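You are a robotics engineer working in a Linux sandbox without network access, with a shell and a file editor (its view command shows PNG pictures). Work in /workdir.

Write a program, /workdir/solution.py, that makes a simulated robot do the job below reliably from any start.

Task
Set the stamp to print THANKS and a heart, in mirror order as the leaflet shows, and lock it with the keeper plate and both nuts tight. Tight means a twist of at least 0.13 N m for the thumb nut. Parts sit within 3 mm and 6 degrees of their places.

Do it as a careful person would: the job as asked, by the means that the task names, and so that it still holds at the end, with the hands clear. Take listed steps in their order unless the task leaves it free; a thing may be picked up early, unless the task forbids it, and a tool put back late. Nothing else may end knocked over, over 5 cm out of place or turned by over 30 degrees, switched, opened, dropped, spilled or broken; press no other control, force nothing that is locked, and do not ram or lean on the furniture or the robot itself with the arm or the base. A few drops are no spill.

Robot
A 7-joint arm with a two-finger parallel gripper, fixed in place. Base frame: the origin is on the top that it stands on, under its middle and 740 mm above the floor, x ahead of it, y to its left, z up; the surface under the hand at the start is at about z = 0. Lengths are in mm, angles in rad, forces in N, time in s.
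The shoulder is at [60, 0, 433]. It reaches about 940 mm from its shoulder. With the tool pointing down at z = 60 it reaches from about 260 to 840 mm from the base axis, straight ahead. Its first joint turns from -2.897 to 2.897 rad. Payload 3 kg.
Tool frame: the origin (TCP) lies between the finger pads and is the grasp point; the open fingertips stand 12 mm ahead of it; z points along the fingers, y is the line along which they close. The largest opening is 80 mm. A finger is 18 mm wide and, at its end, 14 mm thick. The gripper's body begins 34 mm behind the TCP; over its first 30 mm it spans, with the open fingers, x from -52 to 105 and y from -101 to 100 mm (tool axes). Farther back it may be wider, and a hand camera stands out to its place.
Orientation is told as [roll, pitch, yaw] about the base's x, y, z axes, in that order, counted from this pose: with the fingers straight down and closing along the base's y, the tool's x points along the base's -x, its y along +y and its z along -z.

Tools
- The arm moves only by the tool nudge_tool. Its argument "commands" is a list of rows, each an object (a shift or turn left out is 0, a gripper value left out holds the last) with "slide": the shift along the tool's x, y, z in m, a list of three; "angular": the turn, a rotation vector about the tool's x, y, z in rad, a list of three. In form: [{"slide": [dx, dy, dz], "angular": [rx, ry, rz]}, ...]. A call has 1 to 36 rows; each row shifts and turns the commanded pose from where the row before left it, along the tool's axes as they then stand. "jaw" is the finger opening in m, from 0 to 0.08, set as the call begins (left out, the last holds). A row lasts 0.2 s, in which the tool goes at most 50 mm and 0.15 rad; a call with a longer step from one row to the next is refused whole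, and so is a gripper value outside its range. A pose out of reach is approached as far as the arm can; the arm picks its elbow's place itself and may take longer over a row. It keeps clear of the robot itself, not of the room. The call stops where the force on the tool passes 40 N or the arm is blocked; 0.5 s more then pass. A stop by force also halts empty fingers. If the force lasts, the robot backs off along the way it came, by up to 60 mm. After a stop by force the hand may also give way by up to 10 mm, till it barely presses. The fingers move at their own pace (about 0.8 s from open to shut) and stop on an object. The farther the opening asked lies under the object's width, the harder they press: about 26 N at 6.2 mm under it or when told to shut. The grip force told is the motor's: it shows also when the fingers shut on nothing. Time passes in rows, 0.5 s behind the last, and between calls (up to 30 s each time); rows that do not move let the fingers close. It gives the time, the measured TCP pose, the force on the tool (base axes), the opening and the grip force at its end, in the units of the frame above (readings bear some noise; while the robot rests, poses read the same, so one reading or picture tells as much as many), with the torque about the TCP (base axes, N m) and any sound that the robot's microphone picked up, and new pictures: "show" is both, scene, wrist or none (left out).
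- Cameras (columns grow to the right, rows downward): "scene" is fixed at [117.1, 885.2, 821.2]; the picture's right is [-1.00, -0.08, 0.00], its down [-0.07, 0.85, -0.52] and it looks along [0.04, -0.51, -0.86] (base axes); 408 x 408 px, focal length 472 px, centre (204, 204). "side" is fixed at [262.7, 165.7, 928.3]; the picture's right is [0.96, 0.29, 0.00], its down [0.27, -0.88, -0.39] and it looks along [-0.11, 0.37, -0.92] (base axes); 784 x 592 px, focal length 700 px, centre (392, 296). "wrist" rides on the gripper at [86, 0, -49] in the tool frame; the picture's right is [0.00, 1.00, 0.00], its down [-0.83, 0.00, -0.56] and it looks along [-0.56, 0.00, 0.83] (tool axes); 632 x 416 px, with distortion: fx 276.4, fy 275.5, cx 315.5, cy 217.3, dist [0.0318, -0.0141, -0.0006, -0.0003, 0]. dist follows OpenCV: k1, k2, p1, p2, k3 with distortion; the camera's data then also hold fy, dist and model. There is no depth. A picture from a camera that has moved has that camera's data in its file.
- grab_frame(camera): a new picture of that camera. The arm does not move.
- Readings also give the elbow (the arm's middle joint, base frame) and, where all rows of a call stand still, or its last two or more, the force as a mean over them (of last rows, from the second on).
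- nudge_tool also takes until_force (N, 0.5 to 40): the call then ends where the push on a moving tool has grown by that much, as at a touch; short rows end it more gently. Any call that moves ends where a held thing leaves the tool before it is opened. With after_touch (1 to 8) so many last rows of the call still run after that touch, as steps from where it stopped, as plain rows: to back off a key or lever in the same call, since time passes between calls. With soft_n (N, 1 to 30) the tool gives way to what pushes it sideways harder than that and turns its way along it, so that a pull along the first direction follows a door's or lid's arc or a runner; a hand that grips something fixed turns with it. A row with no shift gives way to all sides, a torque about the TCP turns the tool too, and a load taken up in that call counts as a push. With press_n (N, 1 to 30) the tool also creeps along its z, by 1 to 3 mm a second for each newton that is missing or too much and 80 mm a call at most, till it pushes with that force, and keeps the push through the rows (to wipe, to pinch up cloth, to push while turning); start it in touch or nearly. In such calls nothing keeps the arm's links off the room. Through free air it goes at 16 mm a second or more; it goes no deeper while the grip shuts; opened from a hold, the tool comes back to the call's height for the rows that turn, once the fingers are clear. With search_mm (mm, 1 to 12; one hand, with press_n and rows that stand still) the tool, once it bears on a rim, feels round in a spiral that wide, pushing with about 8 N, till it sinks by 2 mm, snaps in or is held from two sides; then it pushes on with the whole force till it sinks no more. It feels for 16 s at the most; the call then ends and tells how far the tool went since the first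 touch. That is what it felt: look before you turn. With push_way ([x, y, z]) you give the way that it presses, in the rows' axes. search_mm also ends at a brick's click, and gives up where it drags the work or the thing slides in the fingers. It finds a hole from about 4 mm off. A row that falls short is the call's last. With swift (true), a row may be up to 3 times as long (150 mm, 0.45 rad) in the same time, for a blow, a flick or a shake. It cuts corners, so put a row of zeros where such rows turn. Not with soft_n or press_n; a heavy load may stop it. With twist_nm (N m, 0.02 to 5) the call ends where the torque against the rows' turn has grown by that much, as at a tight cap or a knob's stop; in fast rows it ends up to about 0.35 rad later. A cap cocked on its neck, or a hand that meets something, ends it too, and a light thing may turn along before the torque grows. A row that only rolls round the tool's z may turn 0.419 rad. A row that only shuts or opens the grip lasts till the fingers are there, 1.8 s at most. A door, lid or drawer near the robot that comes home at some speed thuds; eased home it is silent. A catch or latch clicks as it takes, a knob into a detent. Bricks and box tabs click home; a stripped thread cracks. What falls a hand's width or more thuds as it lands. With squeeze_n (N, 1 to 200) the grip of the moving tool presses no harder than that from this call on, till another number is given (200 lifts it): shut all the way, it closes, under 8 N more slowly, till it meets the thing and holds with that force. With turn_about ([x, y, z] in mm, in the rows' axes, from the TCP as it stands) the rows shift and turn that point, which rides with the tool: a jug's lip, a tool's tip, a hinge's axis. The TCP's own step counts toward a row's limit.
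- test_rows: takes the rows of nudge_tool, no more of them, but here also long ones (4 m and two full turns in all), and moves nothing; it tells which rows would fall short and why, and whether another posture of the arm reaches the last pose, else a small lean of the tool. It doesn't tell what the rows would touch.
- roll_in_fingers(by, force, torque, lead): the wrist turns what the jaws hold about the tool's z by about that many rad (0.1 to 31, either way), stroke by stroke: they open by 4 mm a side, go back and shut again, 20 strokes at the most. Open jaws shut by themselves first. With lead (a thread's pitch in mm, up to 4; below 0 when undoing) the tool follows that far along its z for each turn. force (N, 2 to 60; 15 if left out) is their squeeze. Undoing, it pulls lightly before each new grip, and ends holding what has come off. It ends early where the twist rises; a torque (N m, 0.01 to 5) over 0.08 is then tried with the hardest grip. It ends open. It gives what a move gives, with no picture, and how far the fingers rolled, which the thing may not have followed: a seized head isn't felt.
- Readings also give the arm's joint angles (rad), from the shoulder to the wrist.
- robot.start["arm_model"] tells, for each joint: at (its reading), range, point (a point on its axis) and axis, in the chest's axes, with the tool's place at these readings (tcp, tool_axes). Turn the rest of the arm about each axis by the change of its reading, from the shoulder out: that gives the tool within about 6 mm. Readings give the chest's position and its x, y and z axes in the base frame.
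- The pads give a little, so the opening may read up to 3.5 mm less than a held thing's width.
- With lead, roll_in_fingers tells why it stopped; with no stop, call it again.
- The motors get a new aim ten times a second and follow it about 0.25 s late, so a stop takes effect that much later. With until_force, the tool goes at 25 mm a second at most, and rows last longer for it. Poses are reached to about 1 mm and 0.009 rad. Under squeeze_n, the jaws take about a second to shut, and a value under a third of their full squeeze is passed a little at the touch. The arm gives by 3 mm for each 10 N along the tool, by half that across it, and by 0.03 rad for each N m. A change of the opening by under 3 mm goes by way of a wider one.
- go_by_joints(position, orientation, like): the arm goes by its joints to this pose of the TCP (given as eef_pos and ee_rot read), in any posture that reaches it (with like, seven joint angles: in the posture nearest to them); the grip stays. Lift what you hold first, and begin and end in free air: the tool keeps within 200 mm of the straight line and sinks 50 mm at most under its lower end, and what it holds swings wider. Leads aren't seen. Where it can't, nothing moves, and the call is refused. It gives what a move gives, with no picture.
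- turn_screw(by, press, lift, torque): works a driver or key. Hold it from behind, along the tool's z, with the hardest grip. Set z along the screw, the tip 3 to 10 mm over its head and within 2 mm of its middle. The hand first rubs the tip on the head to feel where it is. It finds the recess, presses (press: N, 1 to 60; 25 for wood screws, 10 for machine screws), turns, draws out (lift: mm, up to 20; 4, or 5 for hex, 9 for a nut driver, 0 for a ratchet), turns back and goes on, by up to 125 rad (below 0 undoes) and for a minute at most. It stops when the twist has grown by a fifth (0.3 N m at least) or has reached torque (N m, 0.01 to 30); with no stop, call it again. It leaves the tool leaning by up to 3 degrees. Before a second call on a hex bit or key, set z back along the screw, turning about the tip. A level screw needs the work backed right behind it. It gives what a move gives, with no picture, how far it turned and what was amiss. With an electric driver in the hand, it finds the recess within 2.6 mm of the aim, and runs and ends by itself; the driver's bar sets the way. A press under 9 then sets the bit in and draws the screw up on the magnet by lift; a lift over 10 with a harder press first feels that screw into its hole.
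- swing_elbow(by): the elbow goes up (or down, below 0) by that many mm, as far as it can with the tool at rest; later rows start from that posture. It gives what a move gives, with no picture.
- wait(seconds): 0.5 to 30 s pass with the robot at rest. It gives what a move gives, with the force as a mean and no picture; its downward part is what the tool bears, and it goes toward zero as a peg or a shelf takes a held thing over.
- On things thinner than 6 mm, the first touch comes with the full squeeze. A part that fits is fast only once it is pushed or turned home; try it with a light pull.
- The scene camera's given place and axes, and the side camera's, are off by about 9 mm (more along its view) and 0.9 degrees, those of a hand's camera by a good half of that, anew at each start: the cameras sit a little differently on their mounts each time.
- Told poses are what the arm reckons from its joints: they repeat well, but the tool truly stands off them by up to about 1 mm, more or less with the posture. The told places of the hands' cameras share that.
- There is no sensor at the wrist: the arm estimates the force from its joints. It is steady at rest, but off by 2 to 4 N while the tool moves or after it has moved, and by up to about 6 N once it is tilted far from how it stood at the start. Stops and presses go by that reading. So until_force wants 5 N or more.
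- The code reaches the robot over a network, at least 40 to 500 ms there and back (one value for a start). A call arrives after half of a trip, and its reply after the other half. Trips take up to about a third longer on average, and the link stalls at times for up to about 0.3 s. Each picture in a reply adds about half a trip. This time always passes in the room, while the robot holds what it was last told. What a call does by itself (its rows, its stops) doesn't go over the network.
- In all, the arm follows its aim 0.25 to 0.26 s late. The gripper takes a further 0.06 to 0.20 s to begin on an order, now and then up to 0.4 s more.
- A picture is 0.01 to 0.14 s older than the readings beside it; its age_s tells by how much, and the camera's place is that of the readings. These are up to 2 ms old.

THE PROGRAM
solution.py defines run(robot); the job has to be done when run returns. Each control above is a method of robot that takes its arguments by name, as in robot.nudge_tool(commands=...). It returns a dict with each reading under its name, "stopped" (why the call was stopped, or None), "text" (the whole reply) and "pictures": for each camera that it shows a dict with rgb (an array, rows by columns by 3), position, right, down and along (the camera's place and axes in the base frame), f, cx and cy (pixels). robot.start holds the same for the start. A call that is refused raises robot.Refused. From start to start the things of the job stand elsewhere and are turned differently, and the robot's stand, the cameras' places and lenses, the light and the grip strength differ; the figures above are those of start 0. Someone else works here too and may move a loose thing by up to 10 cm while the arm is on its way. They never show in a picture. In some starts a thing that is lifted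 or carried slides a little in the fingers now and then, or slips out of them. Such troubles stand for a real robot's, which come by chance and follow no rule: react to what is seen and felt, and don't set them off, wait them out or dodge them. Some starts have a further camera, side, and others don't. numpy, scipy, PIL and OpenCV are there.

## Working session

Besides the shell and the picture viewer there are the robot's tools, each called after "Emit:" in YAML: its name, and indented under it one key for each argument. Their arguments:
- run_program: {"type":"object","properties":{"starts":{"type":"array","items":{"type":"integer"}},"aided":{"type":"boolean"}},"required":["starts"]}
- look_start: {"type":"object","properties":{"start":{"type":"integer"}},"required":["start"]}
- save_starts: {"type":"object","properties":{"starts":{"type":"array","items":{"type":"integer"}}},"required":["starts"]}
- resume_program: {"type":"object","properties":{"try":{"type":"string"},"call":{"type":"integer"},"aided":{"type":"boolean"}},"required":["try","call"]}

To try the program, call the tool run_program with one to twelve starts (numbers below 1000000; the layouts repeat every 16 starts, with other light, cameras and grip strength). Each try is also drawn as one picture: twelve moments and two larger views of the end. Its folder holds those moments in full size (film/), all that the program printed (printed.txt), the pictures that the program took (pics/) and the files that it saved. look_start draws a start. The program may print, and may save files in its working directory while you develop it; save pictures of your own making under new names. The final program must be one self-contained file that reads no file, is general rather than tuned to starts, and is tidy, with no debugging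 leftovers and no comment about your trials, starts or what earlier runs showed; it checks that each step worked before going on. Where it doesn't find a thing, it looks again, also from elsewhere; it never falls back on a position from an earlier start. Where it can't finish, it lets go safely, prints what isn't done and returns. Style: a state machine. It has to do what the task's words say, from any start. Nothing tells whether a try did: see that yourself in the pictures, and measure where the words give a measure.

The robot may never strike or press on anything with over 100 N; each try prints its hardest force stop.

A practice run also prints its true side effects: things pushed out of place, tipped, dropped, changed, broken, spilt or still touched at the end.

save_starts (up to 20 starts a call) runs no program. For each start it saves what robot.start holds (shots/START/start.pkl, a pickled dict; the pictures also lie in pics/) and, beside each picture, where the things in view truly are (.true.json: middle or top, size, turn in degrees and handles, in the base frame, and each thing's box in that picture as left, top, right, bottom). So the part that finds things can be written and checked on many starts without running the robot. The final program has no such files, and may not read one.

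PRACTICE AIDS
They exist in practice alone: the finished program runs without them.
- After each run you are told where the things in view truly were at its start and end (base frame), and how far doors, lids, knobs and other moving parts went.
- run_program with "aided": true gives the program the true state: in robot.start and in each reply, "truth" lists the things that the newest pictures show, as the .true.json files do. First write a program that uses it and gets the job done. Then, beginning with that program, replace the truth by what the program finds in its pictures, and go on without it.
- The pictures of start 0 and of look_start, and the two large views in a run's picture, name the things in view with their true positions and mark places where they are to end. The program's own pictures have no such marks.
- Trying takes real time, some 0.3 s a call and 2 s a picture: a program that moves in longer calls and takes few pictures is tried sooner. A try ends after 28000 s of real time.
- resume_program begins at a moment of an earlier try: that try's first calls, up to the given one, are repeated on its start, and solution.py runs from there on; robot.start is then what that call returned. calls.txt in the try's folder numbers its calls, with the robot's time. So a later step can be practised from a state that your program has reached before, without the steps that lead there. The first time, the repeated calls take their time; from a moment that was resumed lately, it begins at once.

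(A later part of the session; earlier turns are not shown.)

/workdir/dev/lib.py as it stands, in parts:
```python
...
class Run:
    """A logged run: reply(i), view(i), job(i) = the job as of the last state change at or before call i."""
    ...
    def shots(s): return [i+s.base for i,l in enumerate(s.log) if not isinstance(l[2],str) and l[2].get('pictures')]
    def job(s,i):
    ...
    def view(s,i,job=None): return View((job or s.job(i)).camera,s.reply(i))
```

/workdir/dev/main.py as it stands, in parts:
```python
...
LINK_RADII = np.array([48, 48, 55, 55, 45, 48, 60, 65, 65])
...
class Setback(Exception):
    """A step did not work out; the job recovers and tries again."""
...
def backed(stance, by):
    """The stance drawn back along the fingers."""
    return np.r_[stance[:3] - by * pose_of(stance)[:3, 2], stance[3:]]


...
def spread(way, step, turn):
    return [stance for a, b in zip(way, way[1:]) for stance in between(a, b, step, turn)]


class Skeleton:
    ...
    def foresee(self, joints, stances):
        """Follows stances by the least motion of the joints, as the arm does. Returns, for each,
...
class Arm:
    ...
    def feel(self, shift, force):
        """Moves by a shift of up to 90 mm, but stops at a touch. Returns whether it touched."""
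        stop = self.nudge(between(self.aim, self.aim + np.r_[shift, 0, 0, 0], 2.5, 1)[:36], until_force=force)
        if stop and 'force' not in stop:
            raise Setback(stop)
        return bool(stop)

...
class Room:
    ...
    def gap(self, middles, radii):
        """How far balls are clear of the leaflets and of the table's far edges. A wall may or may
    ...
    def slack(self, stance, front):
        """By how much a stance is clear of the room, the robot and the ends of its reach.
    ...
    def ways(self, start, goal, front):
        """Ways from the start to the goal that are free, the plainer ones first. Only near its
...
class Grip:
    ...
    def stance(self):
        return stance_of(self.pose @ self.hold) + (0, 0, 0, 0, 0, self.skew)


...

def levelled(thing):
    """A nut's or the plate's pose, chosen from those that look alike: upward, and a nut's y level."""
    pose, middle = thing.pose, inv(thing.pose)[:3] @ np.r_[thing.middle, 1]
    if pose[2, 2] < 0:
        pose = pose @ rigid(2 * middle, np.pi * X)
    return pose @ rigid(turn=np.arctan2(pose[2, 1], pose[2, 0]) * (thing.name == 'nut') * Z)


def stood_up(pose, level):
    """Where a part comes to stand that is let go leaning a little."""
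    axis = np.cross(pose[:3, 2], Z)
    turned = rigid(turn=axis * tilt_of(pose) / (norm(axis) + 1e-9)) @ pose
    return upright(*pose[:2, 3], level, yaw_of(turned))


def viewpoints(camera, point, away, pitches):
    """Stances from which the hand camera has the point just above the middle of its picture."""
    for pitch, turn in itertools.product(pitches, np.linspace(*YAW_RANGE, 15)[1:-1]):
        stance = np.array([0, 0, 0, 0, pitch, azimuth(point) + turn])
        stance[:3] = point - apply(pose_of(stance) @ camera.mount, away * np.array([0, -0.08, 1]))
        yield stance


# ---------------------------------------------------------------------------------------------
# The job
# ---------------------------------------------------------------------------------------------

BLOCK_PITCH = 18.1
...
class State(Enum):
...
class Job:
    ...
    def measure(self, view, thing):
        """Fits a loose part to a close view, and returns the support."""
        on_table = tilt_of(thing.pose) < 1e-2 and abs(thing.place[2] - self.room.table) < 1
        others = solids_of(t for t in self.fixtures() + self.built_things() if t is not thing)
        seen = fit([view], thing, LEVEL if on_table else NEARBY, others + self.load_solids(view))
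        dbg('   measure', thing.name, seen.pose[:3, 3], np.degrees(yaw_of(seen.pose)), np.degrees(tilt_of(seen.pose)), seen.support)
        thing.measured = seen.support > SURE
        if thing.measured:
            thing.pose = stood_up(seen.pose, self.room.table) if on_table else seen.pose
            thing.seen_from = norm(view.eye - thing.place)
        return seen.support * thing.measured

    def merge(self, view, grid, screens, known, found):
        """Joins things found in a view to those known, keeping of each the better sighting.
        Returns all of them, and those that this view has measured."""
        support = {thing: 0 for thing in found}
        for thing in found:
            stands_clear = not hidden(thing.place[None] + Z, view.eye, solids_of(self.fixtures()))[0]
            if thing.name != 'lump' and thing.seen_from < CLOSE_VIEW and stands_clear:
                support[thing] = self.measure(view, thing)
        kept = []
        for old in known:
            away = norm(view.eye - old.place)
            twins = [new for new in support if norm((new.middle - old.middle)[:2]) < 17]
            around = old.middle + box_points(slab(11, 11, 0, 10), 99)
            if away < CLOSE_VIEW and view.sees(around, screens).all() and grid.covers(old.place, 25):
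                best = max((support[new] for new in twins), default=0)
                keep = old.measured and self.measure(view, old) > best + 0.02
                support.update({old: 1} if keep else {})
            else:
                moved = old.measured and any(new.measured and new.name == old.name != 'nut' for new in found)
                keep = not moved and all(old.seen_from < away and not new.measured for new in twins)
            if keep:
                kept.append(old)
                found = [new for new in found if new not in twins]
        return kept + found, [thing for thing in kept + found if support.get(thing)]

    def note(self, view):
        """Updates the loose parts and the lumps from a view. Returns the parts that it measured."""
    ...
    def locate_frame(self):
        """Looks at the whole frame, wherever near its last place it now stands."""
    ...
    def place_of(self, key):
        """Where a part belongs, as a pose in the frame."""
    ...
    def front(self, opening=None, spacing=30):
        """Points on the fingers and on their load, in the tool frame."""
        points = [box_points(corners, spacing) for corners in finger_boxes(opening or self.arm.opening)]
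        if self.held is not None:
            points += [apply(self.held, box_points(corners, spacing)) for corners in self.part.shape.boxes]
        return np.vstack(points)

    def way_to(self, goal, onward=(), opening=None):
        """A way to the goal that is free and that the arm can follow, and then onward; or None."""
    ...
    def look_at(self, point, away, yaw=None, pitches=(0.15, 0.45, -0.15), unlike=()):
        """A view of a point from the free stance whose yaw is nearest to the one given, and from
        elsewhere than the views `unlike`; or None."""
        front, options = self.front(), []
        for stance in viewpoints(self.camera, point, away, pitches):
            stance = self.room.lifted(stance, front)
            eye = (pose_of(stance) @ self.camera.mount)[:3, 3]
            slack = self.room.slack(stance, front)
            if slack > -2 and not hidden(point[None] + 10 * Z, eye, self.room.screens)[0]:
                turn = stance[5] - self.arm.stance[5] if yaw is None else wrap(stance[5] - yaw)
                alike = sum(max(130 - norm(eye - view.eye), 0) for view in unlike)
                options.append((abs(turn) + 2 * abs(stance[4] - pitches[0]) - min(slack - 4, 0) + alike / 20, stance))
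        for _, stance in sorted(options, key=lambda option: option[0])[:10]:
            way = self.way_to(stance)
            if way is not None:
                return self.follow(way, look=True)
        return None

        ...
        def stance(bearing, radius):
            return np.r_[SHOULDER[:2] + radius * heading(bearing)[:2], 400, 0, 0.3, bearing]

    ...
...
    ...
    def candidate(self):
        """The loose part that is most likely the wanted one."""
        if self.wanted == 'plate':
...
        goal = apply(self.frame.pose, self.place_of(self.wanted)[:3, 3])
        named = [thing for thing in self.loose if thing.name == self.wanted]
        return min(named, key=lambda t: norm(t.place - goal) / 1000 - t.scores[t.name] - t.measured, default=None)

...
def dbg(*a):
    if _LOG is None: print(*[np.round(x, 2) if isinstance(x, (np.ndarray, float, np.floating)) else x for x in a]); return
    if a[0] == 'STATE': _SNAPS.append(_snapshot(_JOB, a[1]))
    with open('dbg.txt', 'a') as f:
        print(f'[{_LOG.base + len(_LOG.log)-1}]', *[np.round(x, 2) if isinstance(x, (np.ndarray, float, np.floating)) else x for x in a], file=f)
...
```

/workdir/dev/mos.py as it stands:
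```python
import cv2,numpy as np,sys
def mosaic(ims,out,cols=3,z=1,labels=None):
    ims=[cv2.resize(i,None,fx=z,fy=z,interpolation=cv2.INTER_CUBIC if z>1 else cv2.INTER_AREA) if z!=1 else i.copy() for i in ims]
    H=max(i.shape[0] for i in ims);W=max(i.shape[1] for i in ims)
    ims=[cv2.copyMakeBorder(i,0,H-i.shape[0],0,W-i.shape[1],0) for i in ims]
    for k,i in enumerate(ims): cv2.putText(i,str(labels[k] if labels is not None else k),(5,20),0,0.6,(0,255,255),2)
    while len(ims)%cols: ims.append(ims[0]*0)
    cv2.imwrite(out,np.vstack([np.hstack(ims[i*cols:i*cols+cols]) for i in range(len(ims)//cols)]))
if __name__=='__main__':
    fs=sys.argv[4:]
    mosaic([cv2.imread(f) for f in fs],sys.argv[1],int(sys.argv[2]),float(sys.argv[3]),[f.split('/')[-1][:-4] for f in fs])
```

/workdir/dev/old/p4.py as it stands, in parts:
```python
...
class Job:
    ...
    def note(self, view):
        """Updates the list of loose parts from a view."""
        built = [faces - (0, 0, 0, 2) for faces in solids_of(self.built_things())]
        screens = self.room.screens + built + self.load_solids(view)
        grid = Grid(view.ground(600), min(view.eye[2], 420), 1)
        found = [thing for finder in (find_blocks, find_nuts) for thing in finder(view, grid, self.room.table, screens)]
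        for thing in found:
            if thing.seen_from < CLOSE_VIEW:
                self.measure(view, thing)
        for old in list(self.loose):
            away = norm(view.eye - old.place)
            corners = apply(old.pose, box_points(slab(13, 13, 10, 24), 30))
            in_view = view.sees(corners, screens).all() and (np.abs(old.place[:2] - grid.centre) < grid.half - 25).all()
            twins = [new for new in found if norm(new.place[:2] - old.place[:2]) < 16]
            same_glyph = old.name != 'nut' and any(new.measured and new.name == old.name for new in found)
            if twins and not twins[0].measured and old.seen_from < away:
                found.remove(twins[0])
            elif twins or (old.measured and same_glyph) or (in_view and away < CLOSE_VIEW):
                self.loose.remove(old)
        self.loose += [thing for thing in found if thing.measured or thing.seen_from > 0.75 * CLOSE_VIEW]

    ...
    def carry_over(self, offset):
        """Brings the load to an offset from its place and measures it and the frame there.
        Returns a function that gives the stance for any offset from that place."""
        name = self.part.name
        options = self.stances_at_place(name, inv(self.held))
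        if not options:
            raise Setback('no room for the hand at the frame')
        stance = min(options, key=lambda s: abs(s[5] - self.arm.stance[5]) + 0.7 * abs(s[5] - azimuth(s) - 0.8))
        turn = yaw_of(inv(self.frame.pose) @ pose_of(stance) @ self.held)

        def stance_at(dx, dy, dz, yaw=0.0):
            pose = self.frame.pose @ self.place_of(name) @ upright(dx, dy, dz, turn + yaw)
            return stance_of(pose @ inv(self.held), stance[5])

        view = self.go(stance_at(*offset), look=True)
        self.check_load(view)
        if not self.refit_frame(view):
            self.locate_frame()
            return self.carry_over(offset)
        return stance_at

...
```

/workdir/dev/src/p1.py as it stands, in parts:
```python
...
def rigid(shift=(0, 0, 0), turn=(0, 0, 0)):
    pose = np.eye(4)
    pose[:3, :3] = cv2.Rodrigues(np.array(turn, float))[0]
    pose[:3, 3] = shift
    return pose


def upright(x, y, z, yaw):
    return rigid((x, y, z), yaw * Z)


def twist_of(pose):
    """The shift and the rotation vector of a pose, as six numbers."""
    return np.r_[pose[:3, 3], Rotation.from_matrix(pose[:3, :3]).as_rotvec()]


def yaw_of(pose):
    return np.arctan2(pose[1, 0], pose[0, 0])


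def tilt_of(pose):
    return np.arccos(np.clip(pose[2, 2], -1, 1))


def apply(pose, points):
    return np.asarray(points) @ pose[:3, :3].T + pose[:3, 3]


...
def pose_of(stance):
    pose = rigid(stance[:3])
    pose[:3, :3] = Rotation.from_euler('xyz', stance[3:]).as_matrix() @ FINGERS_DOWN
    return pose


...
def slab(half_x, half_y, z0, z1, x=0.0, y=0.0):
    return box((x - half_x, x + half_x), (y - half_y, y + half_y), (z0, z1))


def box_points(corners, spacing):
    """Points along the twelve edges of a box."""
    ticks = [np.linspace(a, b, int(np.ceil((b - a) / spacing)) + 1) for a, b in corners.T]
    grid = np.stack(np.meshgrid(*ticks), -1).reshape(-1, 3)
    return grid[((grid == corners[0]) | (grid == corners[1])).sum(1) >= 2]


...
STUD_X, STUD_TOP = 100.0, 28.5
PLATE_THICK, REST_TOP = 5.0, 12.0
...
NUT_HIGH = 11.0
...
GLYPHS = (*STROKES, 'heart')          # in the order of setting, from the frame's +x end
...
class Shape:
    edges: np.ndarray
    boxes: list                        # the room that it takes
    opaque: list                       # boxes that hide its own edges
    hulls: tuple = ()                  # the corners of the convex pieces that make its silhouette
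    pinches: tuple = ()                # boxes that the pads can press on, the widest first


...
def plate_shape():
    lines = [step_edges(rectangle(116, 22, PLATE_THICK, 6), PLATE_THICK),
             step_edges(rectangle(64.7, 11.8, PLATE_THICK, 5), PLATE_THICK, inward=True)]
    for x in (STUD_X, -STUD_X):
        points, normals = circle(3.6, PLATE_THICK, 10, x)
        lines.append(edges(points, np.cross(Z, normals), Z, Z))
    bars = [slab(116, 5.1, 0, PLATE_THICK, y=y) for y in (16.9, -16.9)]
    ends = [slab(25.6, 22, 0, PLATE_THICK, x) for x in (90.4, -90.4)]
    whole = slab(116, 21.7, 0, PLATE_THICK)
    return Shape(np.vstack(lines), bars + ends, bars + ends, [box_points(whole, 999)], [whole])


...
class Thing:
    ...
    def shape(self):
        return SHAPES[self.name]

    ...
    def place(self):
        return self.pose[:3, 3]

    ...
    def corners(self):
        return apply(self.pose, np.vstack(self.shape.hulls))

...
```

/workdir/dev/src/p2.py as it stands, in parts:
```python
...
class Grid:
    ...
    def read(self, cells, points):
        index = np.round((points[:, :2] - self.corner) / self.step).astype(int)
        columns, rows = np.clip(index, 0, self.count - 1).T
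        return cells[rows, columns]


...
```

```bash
        self.rest = Thing('rest', self.plate.pose @ rigid(-REST_TOP * Z))
        self.map_table(far)
        for view in far + near:
            self.note(view)
        self.clutter = [thing.place for thing in self.loose + self.lumps if not thing.measured]
        dbg('   loose', [(t.name, t.place[:2].round().tolist(), bool(t.measured)) for t in self.loose])
        return self.begin_step()

    def map_table(self, views):
        patches = [view.flatten(Grid(self.frame.place, 200, 4), 0, self.room.screens) for view in views]
        self.camera.table_colour += np.median(np.vstack([colours[seen] for colours, seen in patches]), 0)
        grid = Grid(self.frame.place, 700, 4)
        seen, bare = np.sum([bare_table(view, grid, self.room.screens) for view in views], 0)
        bare = cv2.morphologyEx(((bare > 0) & (2 * bare >= seen)).astype(np.uint8), cv2.MORPH_OPEN, np.ones((3, 3)))
        regions = cv2.connectedComponents(bare)[1]
        around = apply(self.frame.pose, rectangle(160, 70, 0, 10)[0])
        table = np.isin(regions, grid.read(regions, around)) & (bare > 0)
        self.bare = grid, grid.step * cv2.distanceTransform(table.astype(np.uint8), cv2.DIST_L2, 5)
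        if table.sum() > 1000:
            self.room.outline = np.insert(ConvexHull(grid.place(*np.nonzero(table))).equations, 2, 0, axis=1)

    def steps_left(self):
        return [key for key in (*GLYPHS, 'plate') if key not in self.built] \
            + [stud for stud in (STUD_X, -STUD_X) if stud not in self.twists]

    def choose(self):
        """Takes up the next step of the leaflet that is not done."""
        if not self.steps_left():
            return State.INSPECT
        step = self.steps_left()[0]
        self.wanted, self.stud = (step, None) if step in SHAPES else ('nut', step)
        return State.RUN_DOWN if step in self.built else State.APPROACH

    def search(self):
        """Picks the next spot to look at for the wanted part: where it was, things that are not
        made out yet, and then the whole table."""
        centre = self.frame.place if self.last_seen is None else self.last_seen
        spots = [(0, centre, 245)] * (self.last_seen is not None)
        for thing in self.loose + self.lumps:
            was_there = self.last_seen is not None and any(norm(thing.place - old) < 25 for old in self.clutter)
            if not thing.measured and self.wanted != 'plate':
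                odds = 300 * (1 - thing.scores.get(self.wanted, 0.6)) + 900 * was_there
                spots.append((odds + norm(thing.place - centre) / 2, thing.middle, 180))
        grid, room = self.bare
        for point in Grid(centre, 520, 260).points(self.room.table):
            if grid.read(room, point + Grid((0, 0), 90, 30).points(0)).max() > 20:
                spots.append((450 + norm(point - centre) / 2, point, 400))
        for _, point, away in sorted(spots, key=lambda spot: spot[0]):
            if not any(norm(point - old) < 22 and away == old_away for old, old_away in self.searched):
                self.spot = point, away
                return State.EXAMINE
        return State.GIVE_UP

    def examine(self):
        """Looks at a spot; if a lump lies there, from three sides, to see if it is the wanted part."""
        (point, away), self.spot = self.spot, None
        self.searched.append((point, away))
        views, lumpy = [], False
        while len(views) < 3 and (not views or lumpy or self.failed_grips):
            view = self.look_at(point, away, unlike=views) or self.look_at(point, away + 70, unlike=views)
            if view is None:
                break
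            views.append(view)
            if self.wanted == 'plate':
                return self.begin_step() if self.find_plate(view) and self.plate_is_set(view) else State.APPROACH
            self.note(view)
            if away > 200:
                return State.APPROACH
            lump = min(self.lumps, key=lambda lump: norm((lump.place - point)[:2]), default=None)
            if lump is not None and norm((lump.place - point)[:2]) < 32:
                point, lumpy = lump.middle, True
        if lumpy:
            self.searched.append((point, away))
            self.make_out(views, point)
        return State.APPROACH

    def make_out(self, views, point):
        """Tries whether the lump at a point is the wanted part, in any pose."""
        self.loose = [thing for thing in self.loose if norm((thing.middle - point)[:2]) > 17]
        others = solids_of(t for t in self.fixtures() + self.built_things() if t.name in ('frame', 'plate'))
        seen, match = find_pose(views, self.wanted, point, self.warm_solids(), others + self.room.screens)
        part = Thing(self.wanted, seen.pose, {self.wanted: match}, norm(views[0].eye - point), measured=True)
        height = part.corners[:, 2].min() - self.room.table
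        dbg('   pose', part.middle, np.degrees(tilt_of(part.pose)), height, match, seen.support)
        if match > 0.65 and seen.support > 0.55 and -3 < height < 32:
            part.pose = rigid(-height * (height < 2.5) * Z) @ (levelled(part) if part.name == 'nut' else part.pose)
            if height < 2.5 and tilt_of(part.pose) < 0.15:
                part.pose = stood_up(part.pose, self.room.table)
            self.loose.append(part)
            self.lumps = [lump for lump in self.lumps if norm((lump.middle - part.middle)[:2]) > 25]

    def find_plate(self, view):
        """Looks for the plate all over a view, at the heights that it could lie at."""
        fits = []
        for level in (REST_TOP, 0, BLOCK_TOP):
            score, pose = find_outline(view, 'plate', self.room.table + level, view.ground(500), 220, self.room.screens)
            fits.append(fit([view], Thing('plate', pose), (5, 5, 10, 0.1, 0.1, 0.1), self.room.screens, reach=12))
            dbg('   plate?', score, twist_of(fits[-1].pose), fits[-1].support)
        best = max(fits, key=lambda seen: seen.support)
        self.plate.measured = best.support > 0.6
        if self.plate.measured:
            self.plate.pose = best.pose
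            self.plate.pose = rigid(max(self.room.table - self.plate.corners[:, 2].min(), 0) * Z) @ best.pose
        return self.plate.measured

    def plate_is_set(self, view):
        """Counts the plate as built if a view shows it in its place."""
        self.built['plate'] = self.place_of('plate')
        if norm(self.plate.place - self.frame.place) > 25 or self.verify(view, ['plate']):
            del self.built['plate']
        return 'plate' in self.built

    # -- states: picking up -------------------------------------------------------------------

    def stances_at_place(self, name, held):
        """The stances that bring a part, held in this way, to its place; the handiest first."""
        turns = {'nut': np.arange(12) * np.pi / 6, 'plate': (0, np.pi)}.get(name, (0,))
        options = []
        for turn in turns:
            stance = stance_of(self.frame.pose @ self.place_of(name) @ upright(0, 0, 0, turn) @ inv(held))
            slack = self.room.slack(stance, self.front(35))
            if slack > LEAST_SLACK + 5:
                swing = abs(stance[5] - self.arm.stance[5]) + 0.7 * abs(stance[5] - azimuth(stance) - 0.8)
                options.append((swing - min(slack, 0), stance))
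        return [stance for _, stance in sorted(options, key=lambda option: option[0])]

    def clearance(self, stance, points, but=None):
        """How near points of the hand come to things on the table, on their last bit of way down."""
        points = np.vstack([apply(pose_of(backed(stance, by)), points) for by in (0, 14)])
        points = points[points[:, 2] < self.room.table + 60]
        return distance(points, self.obstacles(but)).min()

    def grip_options(self, part, only_direct=False):
        """The grips that have room, best first; last of all those that use up the safety margin."""
        def cost(grip):
            stance = grip.stance
            failures = sum(norm((stance - old) * (1, 1, 1, 40, 40, 40)) < 12 for old in self.failed_grips)
            return grip.cost + 6 * failures + 0.3 * abs(stance[5] - self.arm.stance[5])

        pitches = (0,) if only_direct else (0, 0.25, -0.25, 0.5, *PITCH_RANGE)
        grips = [grip for grip in grips_for(part, pitches) if grip.direct or not only_direct]
        hands, tight = {}, []
        for grip in sorted(grips, key=cost):
            if grip.opening not in hands:
                hands[grip.opening] = self.front(grip.opening), np.vstack([self.front(grip.opening, 5), HAND])
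            coarse, fine = hands[grip.opening]
            slack = self.room.slack(grip.stance, coarse)
            if slack < LEAST_SLACK or (grip.direct and not self.stances_at_place(part.name, inv(grip.hold))):
                continue
            if slack < 0:
                tight.append((cost(grip) - slack, grip, fine))
            elif self.clearance(grip.stance, fine, part) > 1.5:
                yield grip
        for _, grip, fine in sorted(tight, key=lambda option: option[0]) * (not only_direct):
            if self.clearance(grip.stance, fine, part) > 1.5:
                yield grip

    def candidate(self):
        """The loose part that is most likely the wanted one."""
        if self.wanted == 'plate':
            return self.plate if self.plate.measured or self.last_seen is None else None
        goal = apply(self.frame.pose, self.place_of(self.wanted)[:3, 3])
        named = [thing for thing in self.loose if thing.name == self.wanted]
        return min(named, key=lambda t: norm(t.place - goal) / 1000 - t.scores[t.name] - t.measured, default=None)

    def approach(self):
        """Hovers over the wanted part, ready to grip, and looks whether it is still there."""
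        part = self.candidate()
        if part is None:
            return State.SEARCH
        self.last_seen = part.middle
        for grip in itertools.islice(self.grip_options(part), 40):
            way = self.way_to(backed(grip.stance, 50), [grip.stance], max(grip.opening, self.arm.opening))
            if way is not None:
                break
        else:
            raise Setback('no grip has room')
        dbg('   grip', grip.stance, grip.direct, grip.width, grip.opening, grip.cost, len(way), self.room.slack(grip.stance, self.front()))
        view = self.follow(way, look=True, jaw=grip.opening / 1000)
        if part is self.plate:
            if not self.measure(view, part):
                return State.SEARCH
        else:
            measured = self.note(view)
            if part in self.loose and part not in measured:
                self.loose.remove(part)
            part = self.candidate()
            if part not in measured:
                return State.APPROACH
        fine = np.vstack([self.front(grip.opening, 5), HAND])
        for pose in equal_poses(part):
            moved, now = twist_of(inv(grip.pose) @ pose), replace(grip, pose=pose)
            if norm(moved[:3]) < 10 and norm(moved[3:]) < 0.2 and self.clearance(now.stance, fine, part) > 0.8 \
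                    and self.room.slack(now.stance, self.front()) > min(self.room.slack(grip.stance, self.front()), 0) - 4:
                part.pose, self.part, self.plan = pose, part, now
                return State.GRIP
        return State.APPROACH

    def grip(self):
        """Goes down round the part, shuts the fingers and checks that it is between them."""
        grip, part, stance = self.plan, self.part, self.plan.stance
        self.failed_grips.append(stance)
        self.spot, part.measured = (part.middle, 180), False
        if part in self.loose:
            self.loose.remove(part)
        self.arm.settle(backed(stance, 26), 1.0)
        if self.arm.feel(26 * pose_of(stance)[:3, 2], 7) and norm((self.arm.stance - stance)[:3]) > 2.5:
            raise Setback('the fingers met something on the way down')
        self.arm.settle(stance, 0.8)
        self.arm.jaws(0, squeeze_n=FULL_GRIP)
        dbg('   shut', self.arm.stance - stance, self.arm.opening, self.arm.reply['grip_force'])
        if abs(self.arm.opening - grip.width) > 1.6:
            raise Setback(f'the fingers shut to {self.arm.opening} mm')
        self.failed_grips, self.spot, self.attempts = [], None, 0
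        self.held = inv(grip.hold)
        self.held[[0, 2], 3] += (inv(self.arm.pose) @ pose_of(stance))[[0, 2], 3]
        if not grip.direct:
            return State.PUT_ASIDE
        return {'plate': State.SET_PLATE, 'nut': State.SET_NUT}.get(part.name, State.SET_BLOCK)

    def check_load(self, view):
        """Measures how the part sits in the fingers, where it may have slid or tipped."""
        pivot = np.array([0, 0, 5.0])
        shifts = sorted(itertools.product((0, -3, 3, -6, 6), (0, 3, -3, 6, 9, 12), (0, -0.15, 0.15, -0.35, 0.35)),
                        key=lambda shift: norm(np.array(shift) * (1, 0.6, 20)))
        best = None
        for dx, dz, tip in shifts:
            guess = view.tool @ rigid(pivot + (dx, 0, dz), tip * Y) @ rigid(-pivot) @ self.held
            seen = fit([view], Thing(self.part.name, guess), (3, 0.3, 3, 0.005, 0.1, 0.005), reach=5)
            best = seen if best is None or seen.support > best.support else best
            if best.support > 0.72:
                break
        dbg('   load', twist_of(inv(view.tool @ self.held) @ best.pose) * (1, 1, 1, 57, 57, 57), best.support, self.arm.opening)
        if best.support < 0.55:
            raise Setback('the part is not in the fingers as it was')
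        sight = (view.eye - best.pose[:3, 3]) / norm(view.eye - best.pose[:3, 3])
        nearer = (best.pose - view.tool @ self.held)[:3, 3] @ sight
        self.held = inv(view.tool) @ rigid(-nearer * sight * (abs(nearer) < 1.5)) @ best.pose

    def release(self, opening):
        self.arm.jaws(opening)
        self.part.pose, self.held = self.arm.pose @ self.held, None

    def free_places(self):
        """Spots of bare table near the frame, the handiest first."""
        grid, room = self.bare
        points = grid.points(self.room.table)[(room > 30).ravel()][::7]
        radius = norm((points - SHOULDER)[:, :2], axis=1)
        spare = distance(points + 5 * Z, self.obstacles())
        cost = 0.6 * norm(points - self.frame.place, axis=1) + 0.6 * norm(points - self.arm.stance[:3], axis=1) \
            - 3 * np.minimum(spare, 80) - np.minimum(distance(points + 60 * Z, self.room.solids), 150)
        usable = (radius > 360) & (radius < 680) & (spare > 42)
        return points[usable][np.argsort(cost[usable])]

    def aside_stances(self):
        """Stances that set the held part on bare table, as upright as the hand can tilt it, and
        such that it can be gripped for its place from there."""
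        pitch, tilt = righting(self.held)
        grid, room = self.bare
        front = self.front(self.arm.opening + 18, 8)
        points = np.vstack([front, HAND])
        for point, turn in itertools.product(self.free_places()[:400:8], (0, 0.6, -0.6, 1.3, -1.3, 2.2, -2.2)):
            yaw = self.arm.stance[5] + turn + azimuth(point) - azimuth(self.arm.stance)
            stance = np.r_[point, 0, pitch, yaw]
            heights = apply(pose_of(stance), points)[:, 2] - self.room.table
            stance = raised(stance, max(-heights[:len(front)].min(), 4.5 - heights[len(front):].min()))
            low = apply(pose_of(stance), points)
            if grid.read(room, low[low[:, 2] < self.room.table + 26]).min() < 6 \
                    or self.room.slack(stance, front) < 0 or self.clearance(stance, points) < 6:
                continue
            stood = Thing(self.part.name, stood_up(pose_of(stance) @ self.held, self.room.table))
            held, self.held = self.held, None
            handy = tilt > 0.75 or any(self.grip_options(stood, only_direct=True))
            self.held = held
            if handy:
                yield stance

    def put_aside(self):
        """Sets the held part down on a free spot, to grip it anew."""
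        for stance in itertools.islice(self.aside_stances(), 12):
            way = self.way_to(raised(stance, 45), [stance])
            if way is not None:
                break
        else:
            raise Setback('no free spot')
        dbg('   aside', stance, np.degrees(righting(self.held)[1]))
        self.follow([*way, raised(stance, 14)])
        spare = apply(pose_of(stance), HAND)[:, 2].min() - self.room.table - 3
        self.arm.feel((0, 0, -14 - min(spare, 8)), 5)
        self.release(self.arm.opening + 18)
        self.lose(self.part.middle)
        view = self.draw_back(55, look=True)
        if self.part is not self.plate:
            self.note(view)
        return State.APPROACH

    # -- states: building ---------------------------------------------------------------------

    def lower(self, lookout, entry, depth):
        """Measures the load and the frame from an offset to the load's place, goes to the entry
        offset and lowers it to a touch. Returns whether it got within a depth of its place."""
        name = self.part.name

        def stance_at(offset):
            pose = self.frame.pose @ self.place_of(name) @ upright(*offset, turn)
            return stance_of(pose @ inv(self.held), stance[5])

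        for stance in self.stances_at_place(name, self.held)[:4]:
            turn = np.round(yaw_of(inv(self.frame.pose) @ pose_of(stance) @ self.held), 4)
            way = self.way_to(stance_at(lookout), [stance_at((*entry[:2], lookout[2])), stance])
            if way is not None:
                break
        else:
            raise Setback('no way for the hand to the frame')
        view = self.follow(way, look=True)
        self.check_load(view)
        if not self.refit_frame(view):
            self.locate_frame()
            return False
        entry = np.add(entry, (*AIMS[self.attempts], 0))
        self.follow([stance_at((*entry[:2], max(lookout[2] - 8, entry[2])))])
        self.arm.settle(stance_at(entry))
        self.arm.feel((0, 0, -entry[2] - 3), 6)
        off = twist_of(inv(self.frame.pose @ self.place_of(name)) @ self.arm.pose @ self.held)
        dbg('   down', off * (1, 1, 1, 57, 57, 57), self.arm.reply['ft_force'], self.arm.reply['stopped'] is not None)
        if off[2] < depth:
            return True
        self.arm.move([stance_at(entry)], SLOW)
        self.attempts += 1
        if self.attempts == len(AIMS):
            raise Setback('the part does not go down into its place')
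        return False

    def set_block(self):
        """Lowers the block into the pocket beside the row, slides it up and checks the row."""
        name, index = self.part.name, GLYPHS.index(self.part.name)
        gap, clear = (0, 28) if name == GLYPHS[-1] else (ENTRY_GAP, 9)
        if gap and index:
            gap += max(self.place_of(GLYPHS[index - 1])[0, 3] - self.built[GLYPHS[index - 1]][0, 3], 0)
        if not self.lower((-gap, 0, 38), (-gap, 0, clear), 2):
            return State.SET_BLOCK
        if gap:
            home = (self.frame.pose @ self.place_of(name) - self.arm.pose @ self.held)[:2, 3] + self.arm.stance[:2]
            self.arm.move([np.r_[home, self.arm.stance[2] + 0.7, self.arm.aim[3:]]], SLOW)
            self.arm.settle(np.r_[home, self.arm.aim[2:]])
        self.release(33)
        self.built[name] = self.place_of(name)
        wrong = self.verify(self.draw_back(60, look=True), list(self.built))
        if not wrong:
            return self.begin_step()
        self.lose(apply(self.frame.pose, self.built[wrong[0]][:3, 3]))
        for key in wrong:
            del self.built[key]
        return State.CHOOSE

    def set_plate(self):
        """Lowers the plate over the blocks and the studs, and checks that it lies flat."""
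        if not self.lower((0, -60, 38), (0, 0, 22), 2):
            return State.SET_PLATE
        self.release(56)
        self.lose(self.plate.place)
        return self.begin_step() if self.plate_is_set(self.draw_back(90, look=True)) else State.SEARCH

    def set_nut(self):
        """Sets the nut on the tip of its stud."""
        if not self.lower((0, 0, 22), (0, 0, 6.5), 1.7):
            return State.SET_NUT
        self.release(NUT_OPENING)
        self.built[self.stud] = self.place_of('nut')
        return State.RUN_DOWN

    def at_nut(self, yaw, lower=0.0):
        height = max(self.built[self.stud][2, 3] - lower, NUT_SEAT)
        return np.r_[apply(self.frame.pose, (self.stud, 0, height + NUT_HOLD)), 0, 0, yaw]

    def swing(self):
        """The lowest and the highest yaw between which the hand turns freely round the nut."""
        yaws = azimuth(self.at_nut(0)) + np.arange(-1.4, 2.85, 0.1)
        slacks = np.array([self.room.slack(self.at_nut(yaw), self.front()) for yaw in yaws])
        for floor in (0, LEAST_SLACK / 2):
            free = slacks > floor
            runs = np.split(np.arange(len(yaws)), np.nonzero(np.diff(free))[0] + 1)
            widest = max(runs, key=lambda run: free[run].sum())
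            if free[widest].sum() >= 15:
                return yaws[widest[0]], yaws[widest[-1]]
        raise Setback('no room to turn the nut')

    def open_round_nut(self, yaw):
        """Brings the open fingers round the nut on its stud, and measures how far down it is."""
        if norm(self.arm.stance[:3] - self.at_nut(yaw)[:3]) > 14:
            if not self.refit_frame(self.go(raised(self.at_nut(yaw), 30), look=True, jaw=NUT_OPENING / 1000)):
                self.locate_frame()
                raise Setback('the frame has moved')
            self.arm.settle(raised(self.at_nut(yaw), 14))
            if self.arm.feel((0, 0, -14), 7):
                raise Setback('the fingers met something on the way down')
        self.arm.settle(self.at_nut(self.arm.aim[5]), 1.2)
        view = self.arm.move([np.r_[self.arm.aim[:5], yaw]], look=True, turn=0.4)
        if not self.refit_frame(view):
            view = self.locate_frame()
            raise Setback('the frame has moved')
        nut = Thing('nut', self.frame.pose @ self.built[self.stud])
        seen = fit([view], nut, (0.3, 0.3, 3, 0.01, 0.01, 0.01), reach=5)
        dbg('   nut', apply(inv(self.frame.pose), seen.pose[:3, 3]), seen.support)
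        if seen.support < 0.6:
            self.lose(nut.place)
            del self.built[self.stud]
            raise Setback('the nut is not on the stud')
        self.built[self.stud] = rigid((self.stud, 0, seen.pose[2, 3] - self.frame.place[2]))
        self.arm.settle(self.at_nut(yaw))

    def run_down(self):
        """Spins the nut down its stud by one stroke, in a grip that slips once it is seated."""
        low, high = self.swing()
        self.open_round_nut(high)
        travel = THREAD_PITCH * (high - low) / (2 * np.pi)
        self.arm.jaws(0, squeeze_n=LIGHT_GRIP)
        self.arm.move([self.arm.aim + self.at_nut(low, travel + 0.3) - self.at_nut(high)], turn=0.3)
        self.arm.jaws(NUT_OPENING)
        self.effort -= travel < 0.4
        seated = self.built[self.stud][2, 3] - travel < NUT_SEAT - 0.15
        return State.TIGHTEN if seated else State.RUN_DOWN

    def twist_on(self, look=False):
        """Turns the hand a little clockwise and returns the twist that it then bears."""
        self.arm.nudge([self.arm.aim - (0, 0, 0, 0, 0, 0.1)], show='wrist' if look else 'none')
        return self.arm.reply['wrist_torque'][2]

    def tighten(self):
        """Twists the nut until the fingers slip round it. Each time its knurl bites, it wedges them
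        apart; the twist is greatest there, so there it is measured and there the fingers let go."""
        low, high = self.swing()
        self.open_round_nut(high)
        idle = np.mean([self.twist_on() for _ in range(6)])
        self.open_round_nut(high)
        self.arm.jaws(0, squeeze_n=TWIST_GRIP)
        frame_yaw, widths, biting = yaw_of(self.frame.pose), [self.arm.opening], False
        for count in range(int((high - low) / 0.1)):
            twist = self.twist_on(look=count % 4 == 3) - idle
            if count % 4 == 3:
                self.refit_frame(View(self.camera, self.arm.reply))
            widths.append(self.arm.opening)
            biting = widths[-1] > widths[-2] + 0.2 and widths[-2] < min(widths[-5:]) + 0.2 and count > 1
            self.bites += [twist] * biting
            enough = len(self.bites) >= 3 and np.mean(self.bites) > TIGHT + 0.03
            if abs(wrap(yaw_of(self.frame.pose) - frame_yaw)) > 0.06 \
                    or (biting and (enough or self.arm.aim[5] < low + 0.95)):
                break
        self.arm.jaws(NUT_OPENING)
        dbg('   twist', idle, np.array(self.bites), np.array(widths), self.arm.reply['grip_force'])
        self.effort += 4
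        if not biting or len(self.bites) < 3:
            return State.TIGHTEN if self.bites else State.RUN_DOWN
        if np.mean(self.bites) < TIGHT and len(self.bites) < 12:
            return State.TIGHTEN
        self.twists[self.stud] = np.mean(self.bites)
        self.draw_back(50)
        return self.begin_step()

    def inspect(self):
        """Takes the hand away and looks the finished stamp over."""
        wrong = self.verify(self.locate_frame(), list(self.built))
        for key in wrong:
            print(f'Not done: {name_of(key)} does not seem to be in its place.')
        for key, twist in self.twists.items():
            print(f'Twist on {name_of(key)}: about {twist:.2f} N m' + ' - it may not be tight' * int(twist < TIGHT))
        if not wrong:
            print('The stamp is set and locked.')
        return State.END

    # -- states: when things go wrong ---------------------------------------------------------

    def recover(self):
        """Finds out whether the part is still in the fingers, and gets the hand clear."""
        if self.bare is None:
            return State.SURVEY
        if self.held is not None:
            self.lose((self.arm.pose @ self.held)[:3, 3])
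            self.arm.jaws(0)
            if self.arm.opening < 4:
                dbg('   DROPPED', self.arm.pose @ self.held[:, 3])
                self.held = None
        elif self.arm.stance[2] < self.room.table + 70:
            self.arm.jaws(self.arm.opening + 10)
        back = backed(self.arm.aim, 20)
        self.arm.nudge(spread([self.arm.aim, back, self.room.lifted(back, self.front())], CARRYING, 1), rests=1)
        if self.held is not None:
            return State.PUT_ASIDE
        return State.CHOOSE if self.spot is None else State.EXAMINE

    def give_up(self):
        """Sets down what the hand holds, takes it away and says what is not done."""
        print('Not done:', ', '.join(map(name_of, self.steps_left())) or 'the last check')
        while self.held is not None and self.arm.stance[2] > self.room.table and not self.arm.feel((0, 0, -60), 5):
            pass
        self.arm.jaws(self.arm.opening + 10)
        self.draw_back(60)
        return State.END


def name_of(key):
    return {STUD_X: 'the first nut', -STUD_X: 'the second nut', 'plate': 'the plate'}.get(key, f'the {key} block')


def run(robot):
    Job(robot).run()
E
python3 - <<'E'
import re
p=open('/workdir/dev/src/p1.py').read()
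p=p.replace("from dataclasses import dataclass, field","from dataclasses import dataclass, field, replace").replace("from scipy.spatial.transform","from scipy.spatial import ConvexHull\nfrom scipy.spatial.transform")
open('/workdir/dev/src/p1.py','w').write(p)
p=open('/workdir/dev/src/p2.py').read()
p=p.replace("FREE = (5, 5, 5, 0.1, 0.1, 0.1)","NEARBY = (1, 1, 1, 0.03, 0.03, 0.03)               # of one that was measured before\nFREE = (5, 5, 5, 0.1, 0.1, 0.1)")
p=p.replace('''    def read(self, cells, points):''','''    def covers(self, point, border):
        return (np.abs(point[:2] - self.centre) < self.half - border).all()

    def read(self, cells, points):''')
open('/workdir/dev/src/p2.py','w').write(p)
p=open('/workdir/dev/hook.py').read()
p=p.replace("aim=job.arm.aim.copy(),","aim=job.arm.aim.copy(), skeleton=vars(job.arm.skeleton),")
p=p.replace("    if snap['aim'] is not None","    vars(job.arm.skeleton).update(snap.get('skeleton', {}))\n    if snap['aim'] is not None")
p=p.replace("Camera.__init__ = lambda s, reading: None","Camera.__init__ = Skeleton.__init__ = lambda s, reading: None")
open('/workdir/dev/hook.py','w').write(p)
p=open('/workdir/dev/lib.py').read()
p=p.replace("        j=Job(R); main._restore(j,snap); \n","""        if 'arm_model' not in R.start: R.start={**R.start,**{k:pickle.load(open('/workdir/shots/0/start.pkl','rb'))[k] for k in('arm_model','chest position')}}
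        j=Job(R); main._restore(j,snap)
        o=j.room.outline
        if o is not None and o.ndim==3: j.room.outline=np.insert(ConvexHull(o[:,0]).equations,2,0,axis=1)
""")
open('/workdir/dev/lib.py','w').write(p)
E
./mk.sh; python3 t19.py
```

```text
2085 solution.py
[[177.0, 410.0]] [[173.0, 406.0]] [[416.0, 202.0], [172.0, 411.0]] 
 H 1.7 s 0.91 0.86 [174.08 408.38  13.64] 178.6 2.6
[[3.0, 220.0]] [[8.0, 220.0]] [[21.0, 223.0]] 
 T 1.6 s 0.93 0.81 [  7.46 220.87  12.99] 102.8 -0.1
[[173.0, 406.0], [247.0, 501.0]] [[416.0, 202.0], [172.0, 411.0], [255.0, 498.0]] [[178.0, 409.0], [256.0, 500.0]] 
 N 1.7 s 0.93 0.72 [250.58 501.01  12.79] 1.0 0.2
[[177.0, 410.0], [217.0, 615.0]] [[173.0, 406.0], [217.0, 616.0]] [[216.0, 621.0]] 
 nut 0.9 s 0.74 0.87 [216.27 619.4    6.02] 1.0 0.6
```

```bash
cd /workdir/dev; cat > ed.py <<'E'
def sub(f,*pairs):
    p=open(f'/workdir/dev/src/{f}.py').read()
    for a,b in zip(pairs[::2],pairs[1::2]):
        assert p.count(a)==1,(p.count(a),a[:80])
        p=p.replace(a,b)
    open(f'/workdir/dev/src/{f}.py','w').write(p)
E
python3 - <<'E'
from ed import sub
sub('p1','''        return apply(self.pose, np.vstack(self.shape.hulls))''','''        return apply(self.pose, np.vstack([box_points(corners, 999) for corners in self.shape.pinches]))''',
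'''    whole = slab(116, 21.7, 0, PLATE_THICK)
    return Shape(np.vstack(lines), bars + ends, bars + ends, [box_points(whole, 999)], [whole])''','''    return Shape(np.vstack(lines), bars + ends, bars + ends, pinches=[slab(116, 21.7, 0, PLATE_THICK)])''',
'# boxes that the pads can press on, the widest first','# boxes that the pads can press on')
sub('p4','''        on_table = tilt_of(thing.pose) < 1e-2 and abs(thing.place[2] - self.room.table) < 1
''','''        level = tilt_of(thing.pose) < 1e-3
''','LEVEL if on_table else NEARBY','LEVEL if level else NEARBY','stood_up(seen.pose, self.room.table) if on_table else seen.pose','stood_up(seen.pose, thing.place[2]) if level else seen.pose',
'twins = [new for new in support if','twins = [new for new in found if',
'''                keep = old.measured and self.measure(view, old) > best + 0.02
                support.update({old: 1} if keep else {})
''','''                support[old] = self.measure(view, old) if old.measured else 0
                keep = support[old] > best + 0.02
''',
'if slack > -2 and not hidden','if slack > 0 and not hidden',
'''            lump = min(self.lumps, key=lambda lump: norm((lump.place - point)[:2]), default=None)
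            if lump is not None and norm((lump.place - point)[:2]) < 32:
                point, lumpy = lump.middle, True
''','''            near = [lump.middle for lump in self.lumps if norm((lump.place - point)[:2]) < 32]
            lumpy = bool(near or (lumpy and self.failed_grips))
            point = min(near, key=lambda middle: norm(middle - point), default=point)
''',
'''        height = part.corners[:, 2].min() - self.room.table
        dbg('   pose', part.middle, np.degrees(tilt_of(part.pose)), height, match, seen.support)
        if match > 0.65 and seen.support > 0.55 and -3 < height < 32:
            part.pose = rigid(-height * (height < 2.5) * Z) @ (levelled(part) if part.name == 'nut' else part.pose)
            if height < 2.5 and tilt_of(part.pose) < 0.15:
                part.pose = stood_up(part.pose, self.room.table)
            self.loose.append(part)
''','''        height = part.middle[2] - self.room.table
        dbg('   pose', part.middle, np.degrees(tilt_of(part.pose)), height, match, seen.support)
        if match > 0.62 and seen.support > 0.55 and 2 < height < 45:
            part.pose = settled(part, self.room.table)
            self.loose.append(part)
''',
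'''            self.plate.pose = best.pose
            self.plate.pose = rigid(max(self.room.table - self.plate.corners[:, 2].min(), 0) * Z) @ best.pose
''','''            self.plate.pose = settled(Thing('plate', best.pose), self.room.table)
''',
'''def levelled(thing):
    """A nut's or the plate's pose, chosen from those that look alike: upward, and a nut's y level."""
    pose, middle = thing.pose, inv(thing.pose)[:3] @ np.r_[thing.middle, 1]
    if pose[2, 2] < 0:
        pose = pose @ rigid(2 * middle, np.pi * X)
    return pose @ rigid(turn=np.arctan2(pose[2, 1], pose[2, 0]) * (thing.name == 'nut') * Z)


def stood_up(pose, level):
    """Where a part comes to stand that is let go leaning a little."""
    axis = np.cross(pose[:3, 2], Z)
    turned = rigid(turn=axis * tilt_of(pose) / (norm(axis) + 1e-9)) @ pose
    return upright(*pose[:2, 3], level, yaw_of(turned))
''','''def stood_up(pose, level):
    """A leaning pose, set upright at a level."""
    axis = np.cross(pose[:3, 2], Z)
    turned = rigid(turn=axis * tilt_of(pose) / (norm(axis) + 1e-9)) @ pose
    return upright(*pose[:2, 3], level, yaw_of(turned))


def settled(thing, table):
    """A measured pose with the noise taken out: level if nearly so, and on the table if near it.
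    A nut looks alike from both sides and all round; it is taken as upward, with its y level."""
    pose = thing.pose
    if thing.name == 'nut':
        pose = pose @ rigid(NUT_HIGH * Z, np.pi * X) if pose[2, 2] < 0 else pose
        pose = pose @ rigid(turn=np.arctan2(pose[2, 1], pose[2, 0]) * Z)
    if tilt_of(pose) < (0.03 if thing.name == 'plate' else 0.1):
        pose = stood_up(pose, pose[2, 3])
    height = Thing(thing.name, pose).corners[:, 2].min() - table
    return rigid(-height * (height < 2.5) * Z) @ pose
''',
'''    def candidate(self):
        """The loose part that is most likely the wanted one."""
        if self.wanted == 'plate':
            return self.plate if self.plate.measured or self.last_seen is None else None
        goal = apply(self.frame.pose, self.place_of(self.wanted)[:3, 3])
        named = [thing for thing in self.loose if thing.name == self.wanted]
        return min(named, key=lambda t: norm(t.place - goal) / 1000 - t.scores[t.name] - t.measured, default=None)
''','''    def candidate(self):
        """The loose part that is most likely the wanted one. A lost nut is looked for at once."""
        if self.wanted == 'plate':
            return self.plate if self.plate.measured or self.last_seen is None else None
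        named = [thing for thing in self.loose if thing.name == self.wanted]
        if self.stud == STUD_X and self.searched and len(named) < 2:
            return None
        near = apply(self.frame.pose, self.place_of(self.wanted)[:3, 3]) if self.last_seen is None else self.last_seen
        return min(named, key=lambda t: norm(t.place - near) / 300 - t.scores[t.name] - t.measured, default=None)
''',
'''            part = self.candidate()
            if part not in measured:
                return State.APPROACH
''','''            named = [thing for thing in measured if thing.name == self.wanted]
            if not named:
                return State.APPROACH
            part = min(named, key=lambda thing: norm(thing.middle - self.last_seen))
''',
"turn = np.round(yaw_of(inv(self.frame.pose) @ pose_of(stance) @ self.held), 4)","turn = yaw_of(inv(self.frame.pose) @ pose_of(stance) @ self.held)",
'''        self.held = inv(view.tool) @ rigid(-nearer * sight * (abs(nearer) < 1.5)) @ best.pose
''','''        self.held = inv(view.tool) @ rigid(-nearer * sight * (abs(nearer) < 1.5)) @ best.pose
        slid = twist_of(self.plan.hold @ self.held)
        if norm(slid[:3]) > 7 or norm(slid[3:]) > 0.17:
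            raise Setback('the part has slid too far in the fingers')
''',
'''            view = self.locate_frame()
            raise Setback('the frame has moved')
        nut''','''            self.locate_frame()
            raise Setback('the frame has moved')
        nut''',
'''                self.held = None
        elif''','''                self.held, self.spot = None, (self.last_seen, 245)
        elif''',
'''        while self.held is not None and self.arm.stance[2] > self.room.table and not self.arm.feel((0, 0, -60), 5):
            pass
''','''        for _ in range(8):
            if self.held is None or self.arm.feel((0, 0, -60), 5):
                break
''')
E
cat > t21.py <<'E'
"""planning check on logged layouts"""
from lib import *
for tag in sys.argv[1:]:
    R=Run(tag); k=[s['call'] for s in R.snaps if s['state']=='CHOOSE'][0]; j=R.job(k); j.robot.test_rows=lambda **k:{}
    j.lumps=[]; j.searched=[]; t0=time.time()
    main.dbg=lambda *a:None
    j.loose=[]
    for i in R.shots():
        if 0<i<=k: j.note(R.view(i,j))
    print(tag,'lumps',[t.place[:2].round().astype(int).tolist() for t in j.lumps],[ (t.name) for t in j.loose if not t.measured],round(time.time()-t0,1))
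    out=[]
    for name in (*GLYPHS,'plate','nut'):
        j.wanted=name; j.stud=100. if name=='nut' else None; j.last_seen=None; part=j.candidate(); t0=time.time()
        if part is None: out.append(name+':none'); continue
        for n,g in enumerate(itertools.islice(j.grip_options(part),40)):
            way=j.way_to(backed(g.stance,50),[g.stance],g.opening)
            if way is not None: break
        else: out.append(name+':NOGRIP'); continue
        sl=j.room.slack(g.stance,j.front(g.opening))
        out.append(f"{name}:{'D' if g.direct else 'i'}{g.cost:.1f}"+(f' p{g.stance[4]:.2f}' if abs(g.stance[4])>.01 else '')+(f' n{n}' if n else '')+(f' sl{sl:.0f}' if sl<0 else '')+(f' {time.time()-t0:.0f}s' if time.time()-t0>2 else ''))
        if part in j.loose: j.loose.remove(part)
    print('   ',' | '.join(out))
E
python3 t21.py 018_start{0,1,2,3,4,5,6,7}
```

```text
018_start0 lumps [[410, 243], [433, 290]] ['N', 'H', 'nut', 'T', 'S', 'A'] 2.4
    T:D0.6 | H:D0.6 | A:D0.6 | N:D0.6 | K:D0.6 | S:D0.6 | heart:i8.5 | plate:D2.1 | nut:D1.0
018_start1 lumps [[1, 229]] ['S', 'H', 'N', 'nut', 'A', 'T'] 3.6
    T:i12.1 sl-4 | H:i9.3 p-0.25 | A:i9.4 p0.25 | N:D0.6 | K:i9.6 p-0.25 | S:D0.6 | heart:D0.6 | plate:D2.1 | nut:D1.0
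018_start2 lumps [[-17, 225]] ['nut', 'N', 'heart', 'K', 'H', 'S', 'A'] 2.9
    T:D0.6 | H:i9.3 p0.25 | A:D0.6 | N:D0.6 | K:i8.5 | S:i14.9 p-0.42 | heart:NOGRIP | plate:D2.1 | nut:D1.0
018_start3 lumps [[-12, 233]] ['S', 'N', 'H', 'nut', 'K', 'heart'] 3.1
    T:i10.9 p-0.25 | H:D0.6 | A:i8.5 | N:D0.6 | K:i8.5 | S:D0.6 | heart:i9.4 p-0.25 | plate:D2.1 | nut:D1.0
018_start4 lumps [] ['H', 'N', 'nut', 'K', 'T', 'nut'] 3.6
    T:i8.5 | H:D0.6 | A:i9.4 p-0.25 | N:D0.6 | K:i9.9 p-0.42 | S:D0.6 | heart:i8.5 | plate:D2.1 | nut:D1.0
018_start5 lumps [[-390, 78]] ['S', 'H', 'N', 'nut', 'K', 'nut'] 3.5
    T:i12.7 p-0.42 sl-9 | H:i9.4 p-0.25 | A:D0.6 | N:D0.6 | K:i9.4 p-0.25 | S:D0.6 | heart:D0.6 | plate:D2.1 | nut:D1.0
018_start6 lumps [[9, 540]] ['N', 'T', 'S', 'K', 'nut', 'H'] 3.2
    T:D0.6 | H:D0.6 | A:D0.6 | N:D0.6 | K:D0.6 | S:D0.6 | heart:i10.2 p0.50 | plate:D2.1 | nut:D1.0 n1
018_start7 lumps [[448, 224]] ['S', 'H', 'heart', 'K', 'nut'] 2.4
    T:D0.6 | H:i8.5 | A:D0.6 | N:D0.6 | K:D0.6 | S:D0.6 | heart:i9.4 p-0.25 | plate:D3.6 | nut:i10.2 p-0.25
```

```bash
cd /workdir/dev; cat > t22.py <<'E'
from lib import *
R=Run(sys.argv[1]); k=[s['call'] for s in R.snaps if s['state']=='CHOOSE'][0]; j=R.job(k); j.robot.test_rows=lambda **k:{}
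j.lumps=[]; j.searched=[]; j.wanted=sys.argv[2]; part=j.candidate(); print(part.place,np.degrees(yaw_of(part.pose)),[apply(p, [(l, 0, 0), (r, 0, 0)])[:, :2].round().ravel() for p, l, r in j.room.leaflets],j.arm.joints)
for g in itertools.islice(j.grip_options(part),0,40,6):
    f=j.front(g.opening); out=[]
    for way in itertools.islice(j.room.ways(j.arm.stance,backed(g.stance,50),f),8):
        sp,b=j.arm.skeleton.foresee(j.arm.joints,spread([j.arm.stance,*way,g.stance,g.stance],22,.08))
        gs=np.array([[j.room.gap(x[i:i+1],LINK_RADII[i]) for i in range(9)] for x in b]); out.append((round(sp.min(),2),round(gs.min()),int(gs.min(0).argmin()),round(gs.min(1).argmin()/len(gs),1)))
    print(g.stance,round(g.cost,1),round(j.room.slack(g.stance,f)),[tuple(map(float,o)) for o in out[:4]])
E
python3 t22.py 018_start2 heart; grep -n "heart" ../runs/018_start2/dbg.txt | head -5
```

```text
[-178.28  432.26    0.06] 5.0 [array([-82., 443., 182., 780.]), array([-485.,   46., -191.,  346.])] [ 1.53  0.63 -0.19  2.13 -1.31  0.06 -1.4 ]
12:[15]    loose [('nut', [183.0, 314.0], False), ('N', [460.0, 639.0], False), ('heart', [-178.0, 432.0], False), ('K', [-49.0, 389.0], False), ('H', [311.0, 734.0], False), ('S', [245.0, 802.0], False), ('A', [41.0, 432.0], False), ('T', [241.0, 556.0], True), ('nut', [294.0, 610.0], True)]
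91:[100]    measure heart 0.96 [-177.96  431.7     0.06] 5.07 [0.83]
```

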